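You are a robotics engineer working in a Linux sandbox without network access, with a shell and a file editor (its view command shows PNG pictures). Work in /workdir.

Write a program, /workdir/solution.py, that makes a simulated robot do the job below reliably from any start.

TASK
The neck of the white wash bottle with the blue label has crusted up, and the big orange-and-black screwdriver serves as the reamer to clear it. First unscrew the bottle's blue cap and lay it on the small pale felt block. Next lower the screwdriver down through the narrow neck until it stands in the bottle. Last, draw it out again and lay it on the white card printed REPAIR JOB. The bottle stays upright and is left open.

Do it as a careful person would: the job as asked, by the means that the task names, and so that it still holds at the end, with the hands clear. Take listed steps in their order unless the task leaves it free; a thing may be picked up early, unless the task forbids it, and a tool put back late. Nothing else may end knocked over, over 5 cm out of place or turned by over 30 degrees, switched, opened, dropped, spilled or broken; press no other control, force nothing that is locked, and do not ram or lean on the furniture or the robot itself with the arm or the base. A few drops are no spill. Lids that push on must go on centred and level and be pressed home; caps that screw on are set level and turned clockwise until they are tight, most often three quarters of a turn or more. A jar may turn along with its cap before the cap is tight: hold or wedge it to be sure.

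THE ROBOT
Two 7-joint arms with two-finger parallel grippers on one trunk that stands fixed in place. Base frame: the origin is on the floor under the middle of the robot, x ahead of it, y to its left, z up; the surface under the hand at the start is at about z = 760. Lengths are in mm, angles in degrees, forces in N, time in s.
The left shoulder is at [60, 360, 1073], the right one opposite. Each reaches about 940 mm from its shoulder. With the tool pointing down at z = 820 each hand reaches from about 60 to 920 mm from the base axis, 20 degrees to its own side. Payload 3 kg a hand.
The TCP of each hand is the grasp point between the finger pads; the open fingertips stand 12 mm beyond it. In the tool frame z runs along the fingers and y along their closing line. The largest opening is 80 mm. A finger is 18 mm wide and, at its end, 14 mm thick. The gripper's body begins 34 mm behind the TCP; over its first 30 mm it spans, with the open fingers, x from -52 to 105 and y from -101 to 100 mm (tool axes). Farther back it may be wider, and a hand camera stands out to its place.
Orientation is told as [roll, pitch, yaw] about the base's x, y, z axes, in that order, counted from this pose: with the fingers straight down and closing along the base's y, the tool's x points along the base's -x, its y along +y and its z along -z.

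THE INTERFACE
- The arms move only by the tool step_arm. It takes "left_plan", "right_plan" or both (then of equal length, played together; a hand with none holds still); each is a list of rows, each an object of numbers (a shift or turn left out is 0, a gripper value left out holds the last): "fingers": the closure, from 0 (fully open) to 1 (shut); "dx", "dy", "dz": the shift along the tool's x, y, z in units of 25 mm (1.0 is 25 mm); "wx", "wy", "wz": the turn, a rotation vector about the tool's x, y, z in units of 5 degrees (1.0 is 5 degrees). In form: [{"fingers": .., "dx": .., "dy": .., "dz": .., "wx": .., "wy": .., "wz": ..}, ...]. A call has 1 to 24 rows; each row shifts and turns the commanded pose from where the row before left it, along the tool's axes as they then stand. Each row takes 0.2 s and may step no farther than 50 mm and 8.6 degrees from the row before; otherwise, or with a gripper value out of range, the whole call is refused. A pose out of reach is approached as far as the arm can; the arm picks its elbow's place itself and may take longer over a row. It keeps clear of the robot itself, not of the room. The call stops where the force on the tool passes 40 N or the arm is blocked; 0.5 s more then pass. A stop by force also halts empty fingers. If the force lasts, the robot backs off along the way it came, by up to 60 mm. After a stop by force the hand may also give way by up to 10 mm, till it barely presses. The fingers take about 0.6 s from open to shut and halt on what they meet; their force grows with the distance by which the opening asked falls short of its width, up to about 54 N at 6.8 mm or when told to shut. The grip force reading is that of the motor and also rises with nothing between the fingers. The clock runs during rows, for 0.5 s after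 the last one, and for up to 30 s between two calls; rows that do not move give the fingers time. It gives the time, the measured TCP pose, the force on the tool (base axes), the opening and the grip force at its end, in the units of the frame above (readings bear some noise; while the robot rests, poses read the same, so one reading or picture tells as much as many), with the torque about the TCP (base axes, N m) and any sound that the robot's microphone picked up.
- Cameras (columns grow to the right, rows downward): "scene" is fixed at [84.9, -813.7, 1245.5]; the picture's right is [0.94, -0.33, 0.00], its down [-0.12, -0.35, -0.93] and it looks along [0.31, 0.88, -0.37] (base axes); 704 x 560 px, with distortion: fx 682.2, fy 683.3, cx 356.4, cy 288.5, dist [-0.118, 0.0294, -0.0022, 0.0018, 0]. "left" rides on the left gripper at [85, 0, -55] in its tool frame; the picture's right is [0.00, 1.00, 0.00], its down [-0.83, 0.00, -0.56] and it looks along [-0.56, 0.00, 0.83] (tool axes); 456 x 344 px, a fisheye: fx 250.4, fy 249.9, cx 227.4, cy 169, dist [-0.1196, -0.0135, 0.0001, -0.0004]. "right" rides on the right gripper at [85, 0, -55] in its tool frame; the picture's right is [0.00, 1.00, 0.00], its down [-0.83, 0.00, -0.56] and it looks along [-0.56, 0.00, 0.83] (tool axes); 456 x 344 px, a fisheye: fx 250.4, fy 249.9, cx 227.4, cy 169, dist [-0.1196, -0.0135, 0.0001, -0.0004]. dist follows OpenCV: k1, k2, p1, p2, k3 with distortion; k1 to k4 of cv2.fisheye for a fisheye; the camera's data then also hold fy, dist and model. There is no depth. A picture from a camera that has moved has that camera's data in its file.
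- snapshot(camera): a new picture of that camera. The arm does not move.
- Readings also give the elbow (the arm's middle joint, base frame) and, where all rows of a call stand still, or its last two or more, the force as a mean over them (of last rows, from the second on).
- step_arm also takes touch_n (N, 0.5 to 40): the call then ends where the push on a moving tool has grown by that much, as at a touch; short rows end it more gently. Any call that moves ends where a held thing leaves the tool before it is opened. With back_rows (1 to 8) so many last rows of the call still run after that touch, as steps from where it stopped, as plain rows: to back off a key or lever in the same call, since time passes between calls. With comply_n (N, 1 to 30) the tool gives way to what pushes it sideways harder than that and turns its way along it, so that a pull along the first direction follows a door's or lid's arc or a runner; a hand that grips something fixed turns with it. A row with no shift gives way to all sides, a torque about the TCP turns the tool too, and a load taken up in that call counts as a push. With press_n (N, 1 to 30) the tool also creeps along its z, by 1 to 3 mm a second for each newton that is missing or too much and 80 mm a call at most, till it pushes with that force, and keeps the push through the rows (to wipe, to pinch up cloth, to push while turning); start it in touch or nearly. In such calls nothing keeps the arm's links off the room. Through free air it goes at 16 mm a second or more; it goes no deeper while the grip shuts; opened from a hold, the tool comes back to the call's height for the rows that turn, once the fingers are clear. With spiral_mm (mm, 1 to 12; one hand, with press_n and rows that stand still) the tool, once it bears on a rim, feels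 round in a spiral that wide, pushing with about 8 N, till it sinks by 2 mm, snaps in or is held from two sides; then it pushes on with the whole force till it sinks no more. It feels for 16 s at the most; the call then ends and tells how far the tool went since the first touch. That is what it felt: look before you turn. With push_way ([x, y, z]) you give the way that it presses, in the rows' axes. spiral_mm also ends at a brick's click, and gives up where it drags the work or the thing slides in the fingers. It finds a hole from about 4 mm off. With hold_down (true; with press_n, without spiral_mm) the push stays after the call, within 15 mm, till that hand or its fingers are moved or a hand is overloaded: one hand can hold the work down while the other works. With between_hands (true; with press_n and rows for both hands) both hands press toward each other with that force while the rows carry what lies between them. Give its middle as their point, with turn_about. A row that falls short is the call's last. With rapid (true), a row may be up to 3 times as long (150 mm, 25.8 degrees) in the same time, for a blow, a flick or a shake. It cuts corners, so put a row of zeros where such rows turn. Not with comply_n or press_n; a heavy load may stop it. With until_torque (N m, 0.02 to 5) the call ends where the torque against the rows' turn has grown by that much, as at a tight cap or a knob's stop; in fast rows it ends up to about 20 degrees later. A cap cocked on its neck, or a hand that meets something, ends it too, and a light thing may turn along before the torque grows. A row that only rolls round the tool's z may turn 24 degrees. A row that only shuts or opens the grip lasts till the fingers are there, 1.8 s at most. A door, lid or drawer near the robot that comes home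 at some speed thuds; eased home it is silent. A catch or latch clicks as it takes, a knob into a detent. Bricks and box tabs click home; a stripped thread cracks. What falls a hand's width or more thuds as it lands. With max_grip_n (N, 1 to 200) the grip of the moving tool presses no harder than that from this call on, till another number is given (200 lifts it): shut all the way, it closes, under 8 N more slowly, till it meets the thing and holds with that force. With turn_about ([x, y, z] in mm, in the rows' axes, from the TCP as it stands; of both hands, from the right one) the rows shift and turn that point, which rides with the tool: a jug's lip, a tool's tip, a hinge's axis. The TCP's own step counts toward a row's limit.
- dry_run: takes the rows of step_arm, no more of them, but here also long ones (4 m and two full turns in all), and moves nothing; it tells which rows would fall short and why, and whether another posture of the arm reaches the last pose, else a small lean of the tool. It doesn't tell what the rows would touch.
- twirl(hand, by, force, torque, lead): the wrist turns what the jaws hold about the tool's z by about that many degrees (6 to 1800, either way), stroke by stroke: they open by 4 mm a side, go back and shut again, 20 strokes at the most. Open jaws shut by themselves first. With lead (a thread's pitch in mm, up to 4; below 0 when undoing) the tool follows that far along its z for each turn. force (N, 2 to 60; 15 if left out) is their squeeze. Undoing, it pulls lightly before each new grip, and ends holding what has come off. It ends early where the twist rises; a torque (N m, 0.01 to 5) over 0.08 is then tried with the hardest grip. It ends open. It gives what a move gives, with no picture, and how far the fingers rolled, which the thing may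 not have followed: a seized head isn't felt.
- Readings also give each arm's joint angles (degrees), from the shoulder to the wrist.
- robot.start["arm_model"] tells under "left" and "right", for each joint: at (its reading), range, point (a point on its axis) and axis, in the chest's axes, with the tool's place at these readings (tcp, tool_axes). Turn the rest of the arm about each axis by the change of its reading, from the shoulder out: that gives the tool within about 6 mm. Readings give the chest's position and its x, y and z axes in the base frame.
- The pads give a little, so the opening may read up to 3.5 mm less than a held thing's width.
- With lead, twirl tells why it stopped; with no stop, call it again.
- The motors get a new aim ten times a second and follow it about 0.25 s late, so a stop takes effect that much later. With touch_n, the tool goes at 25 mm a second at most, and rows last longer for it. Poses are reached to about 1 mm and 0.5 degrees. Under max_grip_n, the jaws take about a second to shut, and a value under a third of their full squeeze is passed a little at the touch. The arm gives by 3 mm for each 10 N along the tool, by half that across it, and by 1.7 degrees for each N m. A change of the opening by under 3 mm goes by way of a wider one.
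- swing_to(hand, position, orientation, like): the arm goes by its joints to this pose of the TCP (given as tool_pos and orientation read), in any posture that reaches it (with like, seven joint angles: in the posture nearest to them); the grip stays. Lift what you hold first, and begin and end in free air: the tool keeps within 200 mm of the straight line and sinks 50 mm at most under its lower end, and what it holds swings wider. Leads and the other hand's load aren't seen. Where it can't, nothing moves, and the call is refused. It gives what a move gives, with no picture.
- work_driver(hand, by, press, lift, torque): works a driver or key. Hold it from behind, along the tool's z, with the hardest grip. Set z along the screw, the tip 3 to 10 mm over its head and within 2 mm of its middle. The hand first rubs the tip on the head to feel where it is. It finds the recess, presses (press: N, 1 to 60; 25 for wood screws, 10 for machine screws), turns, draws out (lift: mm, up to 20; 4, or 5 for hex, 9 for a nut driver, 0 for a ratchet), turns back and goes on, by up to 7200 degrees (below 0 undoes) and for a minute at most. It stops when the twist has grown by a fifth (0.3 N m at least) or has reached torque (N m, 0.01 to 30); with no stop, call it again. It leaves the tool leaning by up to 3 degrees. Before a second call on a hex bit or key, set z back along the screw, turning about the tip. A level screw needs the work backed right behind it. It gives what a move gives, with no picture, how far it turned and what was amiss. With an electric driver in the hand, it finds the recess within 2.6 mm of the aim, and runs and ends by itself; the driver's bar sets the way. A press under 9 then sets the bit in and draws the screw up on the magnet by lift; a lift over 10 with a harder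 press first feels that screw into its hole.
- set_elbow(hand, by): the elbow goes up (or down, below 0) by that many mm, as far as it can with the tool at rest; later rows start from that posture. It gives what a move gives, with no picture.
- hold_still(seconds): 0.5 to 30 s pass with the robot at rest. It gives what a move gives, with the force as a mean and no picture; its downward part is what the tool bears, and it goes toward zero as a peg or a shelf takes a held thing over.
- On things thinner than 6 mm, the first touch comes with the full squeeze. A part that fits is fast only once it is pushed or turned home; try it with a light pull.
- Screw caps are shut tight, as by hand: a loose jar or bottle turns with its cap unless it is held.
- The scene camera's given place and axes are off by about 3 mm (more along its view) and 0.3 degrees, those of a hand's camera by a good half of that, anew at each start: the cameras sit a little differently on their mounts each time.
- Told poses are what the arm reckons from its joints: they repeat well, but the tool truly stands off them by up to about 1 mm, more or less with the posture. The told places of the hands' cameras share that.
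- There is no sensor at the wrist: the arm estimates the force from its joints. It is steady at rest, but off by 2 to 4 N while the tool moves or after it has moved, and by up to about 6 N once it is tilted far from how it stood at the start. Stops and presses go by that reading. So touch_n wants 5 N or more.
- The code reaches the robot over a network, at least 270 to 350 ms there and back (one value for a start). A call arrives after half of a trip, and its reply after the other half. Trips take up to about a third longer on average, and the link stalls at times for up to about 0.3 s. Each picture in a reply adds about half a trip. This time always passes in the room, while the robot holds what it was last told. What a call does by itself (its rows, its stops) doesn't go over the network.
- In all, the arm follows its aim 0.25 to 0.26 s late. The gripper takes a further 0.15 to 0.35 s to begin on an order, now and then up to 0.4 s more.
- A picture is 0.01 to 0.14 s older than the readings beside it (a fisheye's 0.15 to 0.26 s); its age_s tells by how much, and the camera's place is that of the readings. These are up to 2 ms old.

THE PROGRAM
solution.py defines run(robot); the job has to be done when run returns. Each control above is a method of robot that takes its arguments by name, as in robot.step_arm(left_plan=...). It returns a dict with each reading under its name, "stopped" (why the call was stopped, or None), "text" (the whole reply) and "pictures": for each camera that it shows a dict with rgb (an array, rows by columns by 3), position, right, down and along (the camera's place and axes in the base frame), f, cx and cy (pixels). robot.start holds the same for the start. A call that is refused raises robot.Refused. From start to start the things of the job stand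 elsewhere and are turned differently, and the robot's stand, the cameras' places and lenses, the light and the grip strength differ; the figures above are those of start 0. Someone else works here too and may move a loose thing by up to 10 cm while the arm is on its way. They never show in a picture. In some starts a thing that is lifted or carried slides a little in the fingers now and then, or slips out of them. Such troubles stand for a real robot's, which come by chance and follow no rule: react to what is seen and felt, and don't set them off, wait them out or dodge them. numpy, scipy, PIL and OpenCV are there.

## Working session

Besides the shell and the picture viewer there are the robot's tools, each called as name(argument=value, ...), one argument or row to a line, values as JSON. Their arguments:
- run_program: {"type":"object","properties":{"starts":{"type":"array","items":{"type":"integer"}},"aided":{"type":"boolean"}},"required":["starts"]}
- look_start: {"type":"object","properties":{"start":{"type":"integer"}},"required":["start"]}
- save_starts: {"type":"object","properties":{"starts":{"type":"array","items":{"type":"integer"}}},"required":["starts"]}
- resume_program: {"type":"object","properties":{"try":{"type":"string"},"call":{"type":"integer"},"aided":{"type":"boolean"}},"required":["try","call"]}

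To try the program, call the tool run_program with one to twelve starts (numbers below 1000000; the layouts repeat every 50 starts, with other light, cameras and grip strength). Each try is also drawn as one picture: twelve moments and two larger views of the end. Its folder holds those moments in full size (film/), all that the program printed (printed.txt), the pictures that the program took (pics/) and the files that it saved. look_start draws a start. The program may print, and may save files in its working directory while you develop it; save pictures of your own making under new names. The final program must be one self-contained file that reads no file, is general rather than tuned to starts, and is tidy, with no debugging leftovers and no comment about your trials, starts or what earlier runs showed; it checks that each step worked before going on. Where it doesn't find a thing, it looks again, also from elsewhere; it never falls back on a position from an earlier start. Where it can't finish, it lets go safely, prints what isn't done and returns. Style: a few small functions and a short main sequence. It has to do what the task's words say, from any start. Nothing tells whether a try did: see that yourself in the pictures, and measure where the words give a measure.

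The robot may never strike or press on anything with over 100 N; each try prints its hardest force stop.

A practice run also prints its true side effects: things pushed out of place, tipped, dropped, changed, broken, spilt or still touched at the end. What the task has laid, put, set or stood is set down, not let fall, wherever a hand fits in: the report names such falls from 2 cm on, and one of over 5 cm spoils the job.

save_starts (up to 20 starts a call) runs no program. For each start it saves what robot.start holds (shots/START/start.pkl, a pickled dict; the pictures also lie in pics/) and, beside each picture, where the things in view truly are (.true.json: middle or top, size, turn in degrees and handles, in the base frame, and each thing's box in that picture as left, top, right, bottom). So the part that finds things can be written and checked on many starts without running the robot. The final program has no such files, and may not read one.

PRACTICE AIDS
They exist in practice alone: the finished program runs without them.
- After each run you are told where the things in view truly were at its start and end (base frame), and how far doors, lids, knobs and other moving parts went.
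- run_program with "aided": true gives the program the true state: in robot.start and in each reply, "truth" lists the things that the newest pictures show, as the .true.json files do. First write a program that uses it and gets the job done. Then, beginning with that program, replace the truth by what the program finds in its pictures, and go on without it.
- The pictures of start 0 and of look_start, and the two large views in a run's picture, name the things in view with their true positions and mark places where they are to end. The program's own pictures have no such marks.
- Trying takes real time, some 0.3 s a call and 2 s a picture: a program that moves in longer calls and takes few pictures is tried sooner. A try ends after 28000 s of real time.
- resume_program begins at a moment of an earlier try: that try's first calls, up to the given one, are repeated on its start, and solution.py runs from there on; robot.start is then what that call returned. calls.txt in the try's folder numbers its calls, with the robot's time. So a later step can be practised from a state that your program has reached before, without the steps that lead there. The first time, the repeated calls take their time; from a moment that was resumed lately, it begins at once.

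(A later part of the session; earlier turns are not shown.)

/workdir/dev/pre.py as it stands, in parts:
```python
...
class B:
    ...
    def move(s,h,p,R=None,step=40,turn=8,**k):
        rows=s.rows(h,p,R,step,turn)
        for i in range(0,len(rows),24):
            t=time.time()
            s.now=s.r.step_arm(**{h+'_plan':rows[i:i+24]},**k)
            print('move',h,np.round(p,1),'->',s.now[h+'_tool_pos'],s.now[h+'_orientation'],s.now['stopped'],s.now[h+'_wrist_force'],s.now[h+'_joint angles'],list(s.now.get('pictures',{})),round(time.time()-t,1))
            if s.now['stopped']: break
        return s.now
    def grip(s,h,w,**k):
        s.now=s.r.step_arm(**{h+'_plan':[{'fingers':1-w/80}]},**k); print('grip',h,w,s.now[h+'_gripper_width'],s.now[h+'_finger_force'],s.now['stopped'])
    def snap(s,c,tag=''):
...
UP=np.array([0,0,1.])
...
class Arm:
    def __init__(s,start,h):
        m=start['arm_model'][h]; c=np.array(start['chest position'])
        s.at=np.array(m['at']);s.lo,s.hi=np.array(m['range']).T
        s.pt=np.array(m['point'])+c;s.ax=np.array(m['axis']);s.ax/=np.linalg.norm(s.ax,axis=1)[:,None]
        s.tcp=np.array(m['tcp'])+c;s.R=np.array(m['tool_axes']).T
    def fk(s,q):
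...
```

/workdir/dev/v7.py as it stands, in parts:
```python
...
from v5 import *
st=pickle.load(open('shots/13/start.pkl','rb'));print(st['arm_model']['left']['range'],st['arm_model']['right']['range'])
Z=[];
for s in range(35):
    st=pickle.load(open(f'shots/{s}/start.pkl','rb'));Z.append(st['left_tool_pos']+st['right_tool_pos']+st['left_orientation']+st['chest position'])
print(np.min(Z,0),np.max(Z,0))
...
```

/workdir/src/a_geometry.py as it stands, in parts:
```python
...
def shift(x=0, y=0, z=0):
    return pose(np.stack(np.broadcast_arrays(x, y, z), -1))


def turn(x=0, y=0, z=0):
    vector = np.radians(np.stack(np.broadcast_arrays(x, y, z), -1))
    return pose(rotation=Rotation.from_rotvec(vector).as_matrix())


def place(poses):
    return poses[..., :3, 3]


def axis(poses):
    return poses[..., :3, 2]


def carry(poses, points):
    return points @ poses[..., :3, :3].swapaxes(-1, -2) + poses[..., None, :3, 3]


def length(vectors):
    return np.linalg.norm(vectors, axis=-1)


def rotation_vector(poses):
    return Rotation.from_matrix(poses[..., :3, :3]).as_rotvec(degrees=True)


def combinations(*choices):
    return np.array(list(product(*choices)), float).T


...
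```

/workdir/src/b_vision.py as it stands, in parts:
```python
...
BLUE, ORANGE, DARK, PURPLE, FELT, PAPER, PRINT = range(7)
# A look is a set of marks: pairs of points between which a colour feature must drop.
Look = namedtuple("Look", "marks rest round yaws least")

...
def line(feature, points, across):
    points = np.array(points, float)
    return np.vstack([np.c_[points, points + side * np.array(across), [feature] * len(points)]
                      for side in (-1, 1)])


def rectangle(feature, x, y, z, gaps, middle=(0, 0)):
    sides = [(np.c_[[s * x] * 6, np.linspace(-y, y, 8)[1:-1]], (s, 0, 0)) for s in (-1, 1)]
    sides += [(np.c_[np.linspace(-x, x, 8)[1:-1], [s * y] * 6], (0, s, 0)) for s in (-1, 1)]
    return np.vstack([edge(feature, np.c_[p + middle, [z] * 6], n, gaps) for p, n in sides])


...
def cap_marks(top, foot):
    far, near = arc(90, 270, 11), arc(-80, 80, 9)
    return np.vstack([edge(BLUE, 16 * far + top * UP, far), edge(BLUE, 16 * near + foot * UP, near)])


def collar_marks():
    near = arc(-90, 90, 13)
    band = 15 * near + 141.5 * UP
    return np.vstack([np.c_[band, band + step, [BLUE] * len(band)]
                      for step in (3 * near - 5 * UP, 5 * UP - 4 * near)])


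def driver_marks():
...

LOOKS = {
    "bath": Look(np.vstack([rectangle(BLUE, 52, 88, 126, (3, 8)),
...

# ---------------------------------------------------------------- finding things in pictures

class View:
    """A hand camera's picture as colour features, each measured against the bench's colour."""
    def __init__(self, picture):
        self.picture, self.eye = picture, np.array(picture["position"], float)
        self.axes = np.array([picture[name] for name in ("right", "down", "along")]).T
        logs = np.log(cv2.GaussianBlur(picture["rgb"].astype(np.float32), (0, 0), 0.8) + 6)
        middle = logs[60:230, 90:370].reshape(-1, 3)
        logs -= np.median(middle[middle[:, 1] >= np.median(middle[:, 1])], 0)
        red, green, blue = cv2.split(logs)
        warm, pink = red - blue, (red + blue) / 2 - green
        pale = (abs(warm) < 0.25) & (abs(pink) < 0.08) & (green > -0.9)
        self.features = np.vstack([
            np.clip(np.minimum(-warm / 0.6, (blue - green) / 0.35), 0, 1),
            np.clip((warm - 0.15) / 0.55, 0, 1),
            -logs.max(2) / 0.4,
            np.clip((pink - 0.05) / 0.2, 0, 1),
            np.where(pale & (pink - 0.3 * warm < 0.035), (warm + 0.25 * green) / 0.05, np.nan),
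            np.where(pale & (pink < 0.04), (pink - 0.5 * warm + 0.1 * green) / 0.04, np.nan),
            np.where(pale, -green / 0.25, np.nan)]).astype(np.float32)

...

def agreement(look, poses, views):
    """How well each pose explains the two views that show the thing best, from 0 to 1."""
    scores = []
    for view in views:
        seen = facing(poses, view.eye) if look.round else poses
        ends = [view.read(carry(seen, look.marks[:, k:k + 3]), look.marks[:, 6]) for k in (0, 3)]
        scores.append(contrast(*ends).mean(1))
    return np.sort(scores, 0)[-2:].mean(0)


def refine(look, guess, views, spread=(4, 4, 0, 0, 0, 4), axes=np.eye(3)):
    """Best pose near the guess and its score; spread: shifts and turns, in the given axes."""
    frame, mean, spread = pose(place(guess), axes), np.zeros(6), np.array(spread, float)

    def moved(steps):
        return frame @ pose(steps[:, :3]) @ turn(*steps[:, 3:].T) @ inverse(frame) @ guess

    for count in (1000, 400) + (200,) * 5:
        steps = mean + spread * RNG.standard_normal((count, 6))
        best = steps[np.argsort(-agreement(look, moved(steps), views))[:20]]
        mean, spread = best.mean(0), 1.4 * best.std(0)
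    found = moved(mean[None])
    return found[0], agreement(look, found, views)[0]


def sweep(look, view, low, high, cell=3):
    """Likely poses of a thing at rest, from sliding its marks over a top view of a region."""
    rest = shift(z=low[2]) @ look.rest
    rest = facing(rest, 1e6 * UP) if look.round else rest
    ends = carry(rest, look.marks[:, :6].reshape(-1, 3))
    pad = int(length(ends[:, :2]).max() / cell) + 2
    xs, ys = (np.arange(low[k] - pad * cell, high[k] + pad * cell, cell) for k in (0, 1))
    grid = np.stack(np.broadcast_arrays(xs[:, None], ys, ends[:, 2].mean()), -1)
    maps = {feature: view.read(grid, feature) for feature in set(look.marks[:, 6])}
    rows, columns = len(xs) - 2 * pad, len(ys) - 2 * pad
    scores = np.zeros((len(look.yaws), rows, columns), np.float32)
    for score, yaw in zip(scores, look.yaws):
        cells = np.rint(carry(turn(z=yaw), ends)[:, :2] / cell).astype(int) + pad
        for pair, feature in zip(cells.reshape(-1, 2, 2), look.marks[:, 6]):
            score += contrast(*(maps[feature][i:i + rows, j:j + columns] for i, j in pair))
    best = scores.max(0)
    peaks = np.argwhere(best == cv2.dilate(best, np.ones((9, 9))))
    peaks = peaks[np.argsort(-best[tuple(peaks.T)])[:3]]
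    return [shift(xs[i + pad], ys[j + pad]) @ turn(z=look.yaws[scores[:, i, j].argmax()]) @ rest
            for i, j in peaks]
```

View /workdir/dev/m.png

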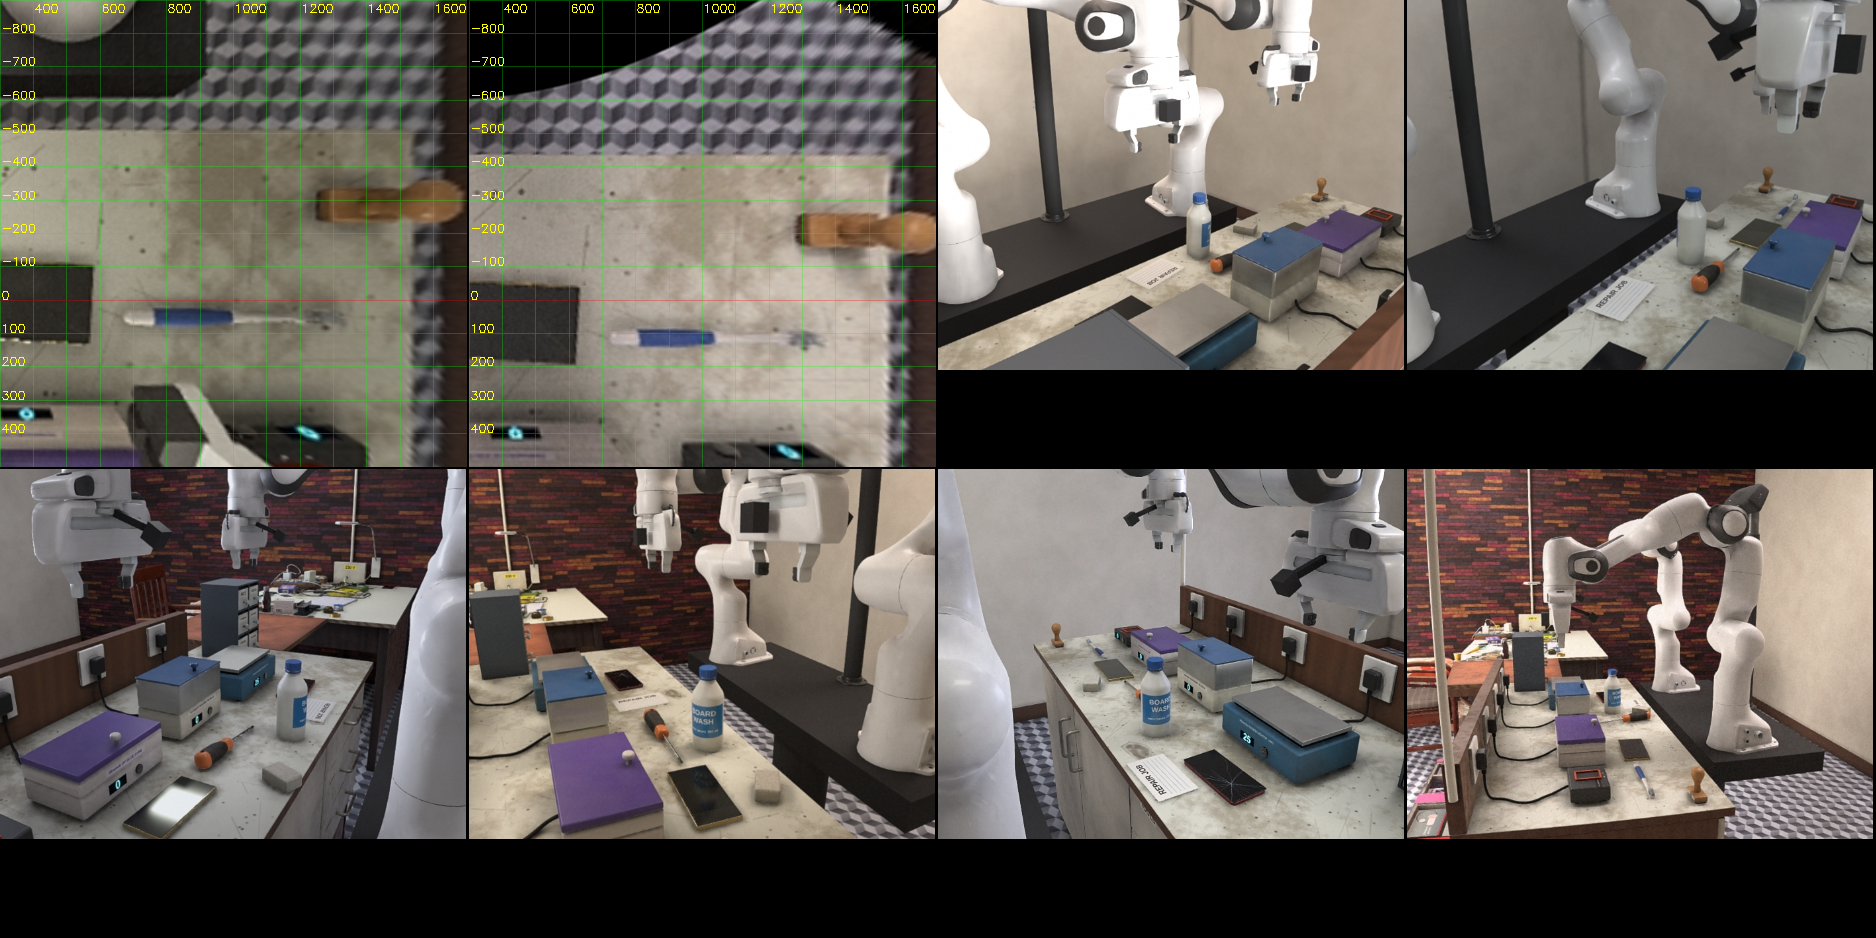

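```bash
cd /workdir; cat > src/c_solids.py <<'E'


# ---------------------------------------------------------------- what things are shaped like

# Rounded boxes, each as: middle x, y, z, half sizes, rounding.
BOXES = {
    "stand": [(60, 360, 900, 0, 0, 170, 80), (60, -360, 900, 0, 0, 170, 80),
              (30, 360, 760, 50, 40, 20, 50), (30, -360, 760, 50, 40, 20, 50),
              (-165, 0, 1150, 0, 0, 410, 40), (-130, 0, 1530, 30, 80, 20, 60)],
    "bath": [(0, 0, 63, 55, 89, 63, 0), (-35, 0, 134, 0, 0, 0, 10),           # the bath, and
             (0, -270, 41, 78, 116, 41, 0), (0, 270, 41, 66, 107, 41, 0),     # its neighbours
             (-45, 270, 91, 0, 0, 0, 12), (-165, -300, 0, 42, 78, 9, 0),
             (-155, 280, 0, 40, 78, 9, 0), (-20, 445, 0, 50, 45, 50, 0),
             (-140, 480, 0, 20, 85, 15, 0), (-250, 563, 0, 25, 25, 95, 0),
             (152, -555, 0, 75, 95, 245, 0), (270, 0, 0, 25, 700, 175, 0),
             (270, 640, 0, 40, 40, 1500, 0)],
    "block": [(0, 0, 12.5, 30, 20, 12.5, 0)],
    "card": [(0, 0, -30, 0, 0, 0, 0)],
}
# Outlines of round things, each point as: z, radius.
OUTLINES = {
    "bottle": [(0, 30), (112, 30), (140, 16), (161, 16)],
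    "cap": [(0, 16), (16, 16)],
    "driver": [(-102, 14), (-90, 16), (-45, 16), (-25, 13), (-2, 13), (1, 3), (102, 3)],
}
HAND = [(0, 0, -72, 14, 95, 32, 6), (-38, 0, -62, 11, 13, 15, 3), (92, 0, -65, 0, 0, 0, 22),
        (52, 0, -83, 25, 0, 8, 8), (0, 0, -175, 0, 0, 40, 50), (0, 62, -133, 0, 13, 0, 26),
        (0, -72, -122, 0, 23, 0, 12)]
CAMERA = shift(85, 0, -55) @ turn(y=-34.2)


def fingers(opening):
    return [(0, side * (opening / 2 + out), z, 7, 5, 8, 2)
            for side in (-1, 1) for out, z in ((7, 2), (19, -24))]


def box_balls(boxes):
    """Balls (x, y, z, radius) that cover the boxes' surfaces."""
    balls = []
    for box in np.array(boxes, float):
        grid = combinations(*(np.linspace(-h, h, int(np.ceil(h / 7)) + 1) for h in box[3:6])).T
        skin = grid[(abs(grid) >= box[3:6]).any(1)]
        balls.append(np.c_[skin + box[:3], [box[6]] * len(skin)])
    return np.vstack(balls)


def round_balls(name, at):
    heights, radii = np.array(OUTLINES[name]).T
    along = np.linspace(heights[0] + 8, heights[-1] - 3, 2 + (heights[-1] - heights[0]) // 10)
    return np.c_[carry(at, along[:, None] * UP), np.interp(along, heights, radii)]


def distance(shape, at, points):
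    """Signed distance from points to a shape (boxes or an outline) at a pose."""
    shape, local = np.array(shape, np.float32), np.float32((points - place(at)) @ at[:3, :3])
    if shape.shape[1] == 2:
        heights, radii = shape.T
        aside = np.hypot(local[..., 0], local[..., 1]) - np.interp(local[..., 2], heights, radii)
        beyond = np.maximum(heights[0] - local[..., 2], local[..., 2] - heights[-1])
        return signed([aside, beyond])
    return np.min([signed([abs(local[..., k] - box[k]) - box[k + 3] for k in range(3)]) - box[6]
                   for box in shape], 0)


def signed(excess):
    return np.sqrt(sum(np.maximum(e, 0) ** 2 for e in excess)) + np.minimum(np.max(excess, 0), 0)


# ---------------------------------------------------------------- kinematics

class Chain:
    """One arm's joints. All methods take and give stacks of postures."""

    def __init__(self, model, chest):
        self.zero, self.points = np.array(model["at"]), np.array(model["point"]) + chest
        self.axes = np.array(model["axis"]) / length(model["axis"])[:, None]
        self.tool = pose(np.array(model["tcp"]) + chest, np.array(model["tool_axes"]).T)
        self.low, self.high = np.array(model["range"]).T
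        self.low[3] += 30  # keep the elbow from straightening

    def forward(self, postures):
        """The tool's poses, and a point on each joint's axis with that axis."""
        frame, points, axes = pose(), [], []
        for point, direction, angles in zip(self.points, self.axes, (postures - self.zero).T):
            frame = frame @ pose(point) @ turn(*np.outer(direction, angles)) @ pose(-point)
            points.append(frame[:, :3, :3] @ point + place(frame))
            axes.append(frame[:, :3, :3] @ direction)
        return frame @ self.tool, np.stack(points, 1), np.stack(axes, 1)

    def solve(self, postures, goals, rounds=6, relax=0):
        """Postures that reach the goals, and which do; relax eases them off the limits."""
        middle, half = (self.high + self.low) / 2, (self.high - self.low) / 2
        for left in range(rounds, 0, -1):
            tools, points, axes = self.forward(postures)
            error = np.c_[(place(goals) - place(tools)) / 300,
                          np.radians(rotation_vector(goals @ tools.swapaxes(1, 2)
                                                     * np.pad(np.ones((3, 3)), (0, 1))))]
            columns = np.concatenate([np.cross(axes, place(tools)[:, None] - points) / 300, axes], 2)
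            rows = columns.swapaxes(1, 2)
            wish = (-relax * (left > 4) * ((postures - middle) / half) ** 7)[..., None]
            step = wish + columns @ np.linalg.solve(rows @ columns + 1e-3 * np.eye(6),
                                                    error[..., None] - rows @ wish)
            step = np.degrees(step[..., 0] / np.maximum(1, abs(step).max(1) / 0.4))
            postures = np.clip(postures + step, self.low, self.high)
        return postures, length(error) < 0.005

    def leeway(self, postures):
        return np.minimum(postures - self.low, self.high - postures).min(-1)

    def links(self, postures):
        """The tool's poses, and balls that cover the arm from the upper arm to the wrist."""
        tools, points, axes = self.forward(postures)
        shoulder, elbow, wrist = points[:, 1], points[:, 3], points[:, 5]
        fore = axes[:, 4] * np.sign(np.sum(axes[:, 4] * (wrist - elbow), 1))[:, None]
        balls = [(0.3 * shoulder + 0.7 * points[:, 2], 65),
                 (elbow - 50 * axes[:, 3], 62), (elbow + 50 * axes[:, 3], 62),
                 ((wrist + place(tools) - 207 * axis(tools)) / 2, 54)]
        balls += [(wrist - back * fore + out * axes[:, 5], radius) for back, out, radius in
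                  ((300, 0, 60), (230, 0, 58), (160, 55, 42), (90, 80, 40), (0, 75, 55), (0, 0, 56))]
        return tools, np.stack([np.c_[p, np.full(len(p), r)] for p, r in balls], 1)
E
python - <<'E'
s=open('/workdir/src/c_solids.py').read()
s=s.replace('''                          np.radians(rotation_vector(goals @ tools.swapaxes(1, 2)
                                                     * np.pad(np.ones((3, 3)), (0, 1))))]''','''                          np.radians(rotation_vector(goals @ inverse(tools)))]''')
open('/workdir/src/c_solids.py','w').write(s)
s=open('/workdir/src/b_vision.py').read()
s=s.replace('''        middle = logs[60:230, 90:370].reshape(-1, 3)
        logs -= np.median(middle[middle[:, 1] >= np.median(middle[:, 1])], 0)
''','''        palm, middle = logs[-10:, 200:256].reshape(-1, 3), logs[60:230, 90:370].reshape(-1, 3)
        greys = np.vstack([palm, middle[np.ptp(middle - np.median(palm, 0), axis=1) < 0.25]])
        logs -= np.median(greys[greys[:, 1] >= np.median(greys[:, 1])], 0)
''')
a=s.index('LOOKS = {');b=s.index('# ---------------------------------------------------------------- finding')
s=s[:a]+'''LIDS = np.vstack([rectangle(BLUE, 52, 88, 126, (3, 8)),
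                  rectangle(PURPLE, 62, 103, 81, (3, 8), (-3, 270))])
CARD = np.vstack([rectangle(PAPER, 63.5, 38, 2, (2, 5)),
                  line(PRINT, [(x, 24, 2) for x in range(-45, 46, 6)], (0, 10, 0))])
LYING = shift(z=13) @ turn(y=93)
LOOKS = {
    "bath": {"shut": Look(LIDS, pose(), [0], 0.55)},
    "bottle": {"shut": Look(cap_marks(161, 140), pose(), [0], 0.5),
               "open": Look(collar_marks(), pose(), range(0, 360, 45), 0.5)},
    "cap": {"on bench": Look(cap_marks(16, 0), pose(), [0], 0.55),
            "on block": Look(cap_marks(16, 0), shift(z=25), [0], 0.55)},
    "block": {"lying": Look(rectangle(FELT, 30, 20, 25, (2, 4)), pose(), range(0, 180, 10), 0.5)},
    "card": {"lying": Look(CARD, pose(), range(0, 360, 5), 0.6)},
    "driver": {"lying": Look(driver_marks(), LYING, range(0, 360, 6), 0.6)},
}


'''+s[b:]
s=s.replace('Look = namedtuple("Look", "marks rest round yaws least")','Look = namedtuple("Look", "marks rest yaws least")')
s=s.replace('''def agreement(look, poses, views):
''','''def agreement(name, look, poses, views):
''').replace("if look.round else poses","if name in OUTLINES else poses").replace("if look.round else rest","if name in OUTLINES else rest")
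s=s.replace("def refine(look,","def refine(name, look,").replace("agreement(look,","agreement(name, look,").replace("def sweep(look,","def sweep(name, look,")
s=s.replace("shift(z=low[2]) @ look.rest","shift(z=BENCH) @ look.rest")
s+='''

def recognise(name, views, low, high):
    """The pose and state in which the views show a thing at rest in a region, or None."""
    fits = [(*refine(name, look, guess, views, (4, 4, 0, 0, 0, 4 * (name != "bath"))), state)
            for state, look in LOOKS[name].items()
            for view in views[-2:] for guess in sweep(name, look, view, low, high)]
    found, score, state = max(fits, key=lambda fit: fit[1])
    log('recognise', name, state, score, found, len(views))  # DEV
    return (found, state) if score >= LOOKS[name][state].least else None
'''
open('/workdir/src/b_vision.py','w').write(s)
E
cat > src/d_arm.py <<'E'


# ---------------------------------------------------------------- one arm

class Mishap(Exception):
    """A step did not go as planned; it may be tried again."""


# A route is four tool poses joined by straight lines: entry, hover, contact and exit.
Plan = namedtuple("Plan", "cost arm route postures choice")
TALLEST = 925.0  # swings pass above everything that may stand on the bench
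HAND_BALLS = box_balls(HAND)


def routes_to(contacts, entry, hover, leave):
    offsets = np.stack(np.broadcast_arrays(entry, hover, 0 * place(contacts), leave), -2)
    return pose(offsets) @ contacts[..., None, :, :]


def waypoints(routes, count=3):
    parts = np.arange(count)[:, None] / count * np.diff(place(routes), axis=-2)[..., None, :]
    steps = (pose(parts) @ routes[..., :-1, None, :, :]).reshape(routes.shape[:-3] + (-1, 4, 4))
    return np.concatenate([steps, routes[..., -1:, :, :]], -3)


def crowding(gap):
    return np.where(gap < 3, np.inf, 0.05 * np.maximum(14 - gap, 0) ** 2)


class Arm:
    def __init__(self, cell, name):
        self.cell, self.name, start = cell, name, cell.robot.start
        self.chain = Chain(start["arm_model"][name], np.array(start["chest position"]))
        self.rest = np.array([10 if name == "left" else -10, -25, 0, 105, 0, 80, 0.0])
        self.load, self.hold = None, None  # what it carries, and that thing's pose in the tool
        self.way_out = []

    @property
    def other(self):
        return next(arm for arm in self.cell.arms if arm is not self)

    @property
    def pose(self):
        angles = self.read("orientation")
        rotation = Rotation.from_euler("xyz", angles, degrees=True).as_matrix()
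        return pose(self.read("tool_pos"), rotation) @ DOWN

    @property
    def posture(self):
        return self.read("joint angles")

    def read(self, what):
        return np.array(self.cell.reading[f"{self.name}_{what}"], float)

    def look(self):
        picture = self.cell.robot.snapshot(camera=self.name)["pictures"][self.name]
        keep(self, picture)  # DEV
        return View(picture)

    # ---- planning

    def solids(self, posture):
        (tool,), (links,) = self.chain.links(posture[None])
        return [(HAND + fingers(self.read("gripper_width")), tool),
                (np.c_[links[:, :3], 0 * links[:, :3], links[:, 3] + 10], pose())]

    def gap(self, points, radii, floor=BENCH, ignoring=(), beside=None):
        """How far rows of balls stay from the floor, the things and the other arm."""
        solids = [(BOXES.get(name) or OUTLINES[name], at)
                  for name, at in self.cell.things.items() if name not in ignoring]
        solids += self.other.solids(self.other.posture if beside is None else beside)
        gaps = [distance(*solid, points) for solid in solids] + [points[..., 2] - floor]
        return (np.min(gaps, 0) - radii).min(-1)

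    def hand_gap(self, tools, opening, touching=(), floor=BENCH, beside=None):
        """The gap round the hand; the fingers and their load may come close to what they touch."""
        parts = [(HAND_BALLS, floor, ()), (box_balls(fingers(opening)), floor - 11, touching)]
        if self.load:
            parts.append((round_balls(self.load, self.hold), floor - 25, touching))
        gaps = [self.gap(carry(tools, balls[:, :3]), balls[:, 3], level, ignoring, beside)
                for balls, level, ignoring in parts]
        tips = carry(tools, box_balls(fingers(opening))[:, :3])[..., 2].min(-1)
        return np.where(tips < BENCH + 3, -1, np.min(gaps, 0))

    def link_gap(self, postures, floor=BENCH, beside=None):
        links = self.chain.links(postures)[1]
        return self.gap(links[..., :3], links[..., 3] + 6, floor, (), beside)

    def plans(self, routes, costs, opening, touching=(), beside=None):
        """Yield plans for the routes that this arm can take clear of everything, best first."""
        wrists = place(routes[:, 2]) - 207 * axis(routes[:, 2])
        reach = length(wrists - self.chain.points[1])
        rough = costs + np.maximum(reach - 700, 0) / 30 + np.where(reach > 810, np.inf, 0)
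        rough = rough + crowding(self.hand_gap(routes[:, 2], opening, touching, beside=beside))
        order = np.argsort(rough)[:min(np.isfinite(rough).sum(), 240)]
        for batch in np.split(order, range(24, len(order), 24)) if len(order) else []:
            stops = waypoints(routes[batch])
            gaps = self.hand_gap(stops, opening, touching, beside=beside).min(1)
            postures, strain = self.follow(stops, beside)
            totals = costs[batch] + crowding(gaps) + strain
            for i in np.argsort(totals)[:np.isfinite(totals).sum()]:
                yield Plan(totals[i], self, routes[batch[i]], postures[i, ::3], batch[i])

    def follow(self, stops, beside, tries=12):
        """The easiest postures along each row of waypoints, and how hard they are."""
        seeds = RNG.uniform((-90, -30, -70, 60, -150, 20, -170), (90, 60, 70, 160, 150, 150, 80),
                            (len(stops), tries, 7))
        seeds[:, 0], seeds[:, 1] = self.posture, self.rest
        stops = np.repeat(stops, tries, 0)
        posture, _ = self.chain.solve(seeds.reshape(-1, 7), stops[:, 6], 25, relax=0.4)
        posture, _ = self.chain.solve(posture, stops[:, 0])
        postures, fine = [], True
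        for goals in stops.swapaxes(0, 1):
            posture, reached = self.chain.solve(posture, goals, 4)
            postures, fine = postures + [posture], fine & reached
        postures = np.stack(postures, 1)
        leeway = self.chain.leeway(postures).min(1)
        gaps = self.link_gap(postures.reshape(-1, 7), beside=beside).reshape(len(stops), -1).min(1)
        strain = (crowding(gaps) + np.maximum(60 - gaps, 0) / 40 + crowding(leeway)
                  + length(postures[:, 0] - self.posture) / 150
                  + length((postures[:, 6] - self.rest) * (1, 1, 1, 0, 0.5, 0, 0)) / 100
                  + abs(np.diff(postures, axis=1)).max((1, 2)) / 15)
        strain = np.where(fine, strain, np.inf).reshape(-1, tries)
        return postures[strain.argmin(1) + tries * np.arange(len(strain))], strain.min(1)

    def way_to(self, goal):
        """Postures to swing through on the way to the goal posture."""
        ends = np.array([self.posture, goal])
        raised, _ = self.chain.solve(ends, shift(z=120) @ self.chain.forward(ends)[0], 10)
        ways = [[], [raised[0]], [raised[1]], list(raised), [self.rest], [raised[0], self.rest],
                [self.rest, raised[1]], [raised[0], self.rest, raised[1]]]
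        detours = (raised.mean(0) + self.rest) / 2 + RNG.normal(0, 35, (60, 7))
        ways += [[via] for via in np.clip(detours, self.chain.low + 10, self.chain.high - 10)]

        def gaps(postures):
            tools = self.chain.forward(postures)[0]
            return np.minimum(self.hand_gap(tools, self.read("gripper_width"), floor=TALLEST),
                              self.link_gap(postures, TALLEST - 50))

        def effort(way):
            return length(np.diff([ends[0], *way, goal], axis=0)).sum()

        least = np.minimum(gaps(ends) - 2, 25)
        for way in sorted(ways, key=effort):
            postures = subdivide([ends[0], *way, goal], 3)
            needed = np.min([least[k] + length(postures - ends[k]) for k in (0, 1)], 0)
            if (gaps(postures) >= np.minimum(needed, 25)).all():
                return subdivide([ends[0], *way, goal], 70)
        raise Mishap(f"no clear way for the {self.name} arm")

    # ---- moving

    def command(self, rows, **options):
        for first in range(0, len(rows), 24):
            plan = {f"{self.name}_plan": rows[first:first + 24]}
            self.cell.reading = self.cell.robot.step_arm(**plan, **options)
            if self.cell.reading["stopped"]:
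                break
        return self.cell.reading["stopped"]

    def slide(self, goal, step=30, **options):
        """Move the tool in a straight line; with touch_n, tell whether it touched something."""
        change = inverse(self.pose) @ goal
        spin = rotation_vector(change)
        count = int(max(length(place(change)) / step, length(spin) / 6)) + 1
        rows = [np.r_[place(change) @ turn(*spin * k / count)[:3, :3] / 25, spin / 5] / count
                for k in range(count)]
        keys = ("dx", "dy", "dz", "wx", "wy", "wz")
        stopped = self.command([dict(zip(keys, map(float, row))) for row in rows], **options)
        miss = inverse(self.pose) @ goal
        log('slide', self, goal, miss, stopped)  # DEV
        self.check_load()
        if stopped and "touch_n" in options:
            return True
        if stopped or length(place(miss)) > 5 or length(rotation_vector(miss)) > 2.5:
            raise Mishap(f"the {self.name} hand fell short: {stopped or 'out of reach'}")
        return False

    def swing(self, goal):
        for posture in self.way_to(goal) if abs(goal - self.posture).max() > 3 else []:
            tool = self.chain.forward(posture[None])[0][0]
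            angles = Rotation.from_matrix((tool @ DOWN)[:3, :3]).as_euler("xyz", degrees=True)
            self.cell.reading = self.cell.robot.swing_to(
                hand=self.name, position=place(tool).tolist(), orientation=angles.tolist(),
                like=posture.tolist())
            log('swing', self, tool, posture, self.cell.reading["stopped"])  # DEV
            self.check_load()
            if self.cell.reading["stopped"]:
                raise Mishap(f"the {self.name} arm stopped: {self.cell.reading['stopped']}")

    def enter(self, plan):
        self.leave()
        self.swing(plan.postures[0])
        self.way_out = [plan.route[0]]

    def leave(self):
        while self.way_out:
            self.slide(self.way_out.pop())

    def park(self):
        self.leave()
        if abs(self.posture - self.rest).max() > 12:
            self.swing(self.rest)

    def open(self, opening=80):
        self.load = None
        self.command([{"fingers": 1 - opening / 80}])

    def grip(self, narrowest, widest, force=200):
        self.command([{"fingers": 1}], max_grip_n=force)
        log('grip', self.name, self.read("gripper_width"))  # DEV
        if not narrowest < self.read("gripper_width") < widest:
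            self.open(min(widest + 15, 80))
            raise Mishap(f"the {self.name} hand did not get its grip")

    def take(self, name, at):
        self.cell.things.pop(name, None)
        self.load, self.hold = name, inverse(self.pose) @ at

    def check_load(self):
        if self.load and not 22 < self.read("gripper_width") < 37:
            name, self.load = self.load, None
            raise Mishap(f"the {name} slipped out of the {self.name} hand")


def subdivide(postures, step):
    """The postures after the first one, with more between them to keep the steps short."""
    return np.vstack([np.linspace(a, b, int(abs(b - a).max() / step) + 2)[1:]
                      for a, b in zip(postures, postures[1:])])
E
```

```text
(no output)
```

```bash
cd /workdir; wc -l src/*; tail -30 src/b_vision.py; tail -8 src/d_arm.py
```

```text
   60 src/a_geometry.py
  180 src/b_vision.py
  119 src/c_solids.py
  229 src/d_arm.py
  588 total
def sweep(name, look, view, low, high, cell=3):
    """Likely poses of a thing at rest, from sliding its marks over a top view of a region."""
    rest = shift(z=BENCH) @ look.rest
    rest = facing(rest, 1e6 * UP) if name in OUTLINES else rest
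    ends = carry(rest, look.marks[:, :6].reshape(-1, 3))
    pad = int(length(ends[:, :2]).max() / cell) + 2
    xs, ys = (np.arange(low[k] - pad * cell, high[k] + pad * cell, cell) for k in (0, 1))
    grid = np.stack(np.broadcast_arrays(xs[:, None], ys, ends[:, 2].mean()), -1)
    maps = {feature: view.read(grid, feature) for feature in set(look.marks[:, 6])}
    rows, columns = len(xs) - 2 * pad, len(ys) - 2 * pad
    scores = np.zeros((len(look.yaws), rows, columns), np.float32)
    for score, yaw in zip(scores, look.yaws):
        cells = np.rint(carry(turn(z=yaw), ends)[:, :2] / cell).astype(int) + pad
        for pair, feature in zip(cells.reshape(-1, 2, 2), look.marks[:, 6]):
            score += contrast(*(maps[feature][i:i + rows, j:j + columns] for i, j in pair))
    best = scores.max(0)
    peaks = np.argwhere(best == cv2.dilate(best, np.ones((9, 9))))
    peaks = peaks[np.argsort(-best[tuple(peaks.T)])[:3]]
    return [shift(xs[i + pad], ys[j + pad]) @ turn(z=look.yaws[scores[:, i, j].argmax()]) @ rest
            for i, j in peaks]


def recognise(name, views, low, high):
    """The pose and state in which the views show a thing at rest in a region, or None."""
    fits = [(*refine(name, look, guess, views, (4, 4, 0, 0, 0, 4 * (name != "bath"))), state)
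            for state, look in LOOKS[name].items()
            for view in views[-2:] for guess in sweep(name, look, view, low, high)]
    found, score, state = max(fits, key=lambda fit: fit[1])
    log('recognise', name, state, score, found, len(views))  # DEV
    return (found, state) if score >= LOOKS[name][state].least else None
            name, self.load = self.load, None
            raise Mishap(f"the {name} slipped out of the {self.name} hand")


def subdivide(postures, step):
    """The postures after the first one, with more between them to keep the steps short."""
    return np.vstack([np.linspace(a, b, int(abs(b - a).max() / step) + 2)[1:]
                      for a, b in zip(postures, postures[1:])])
```

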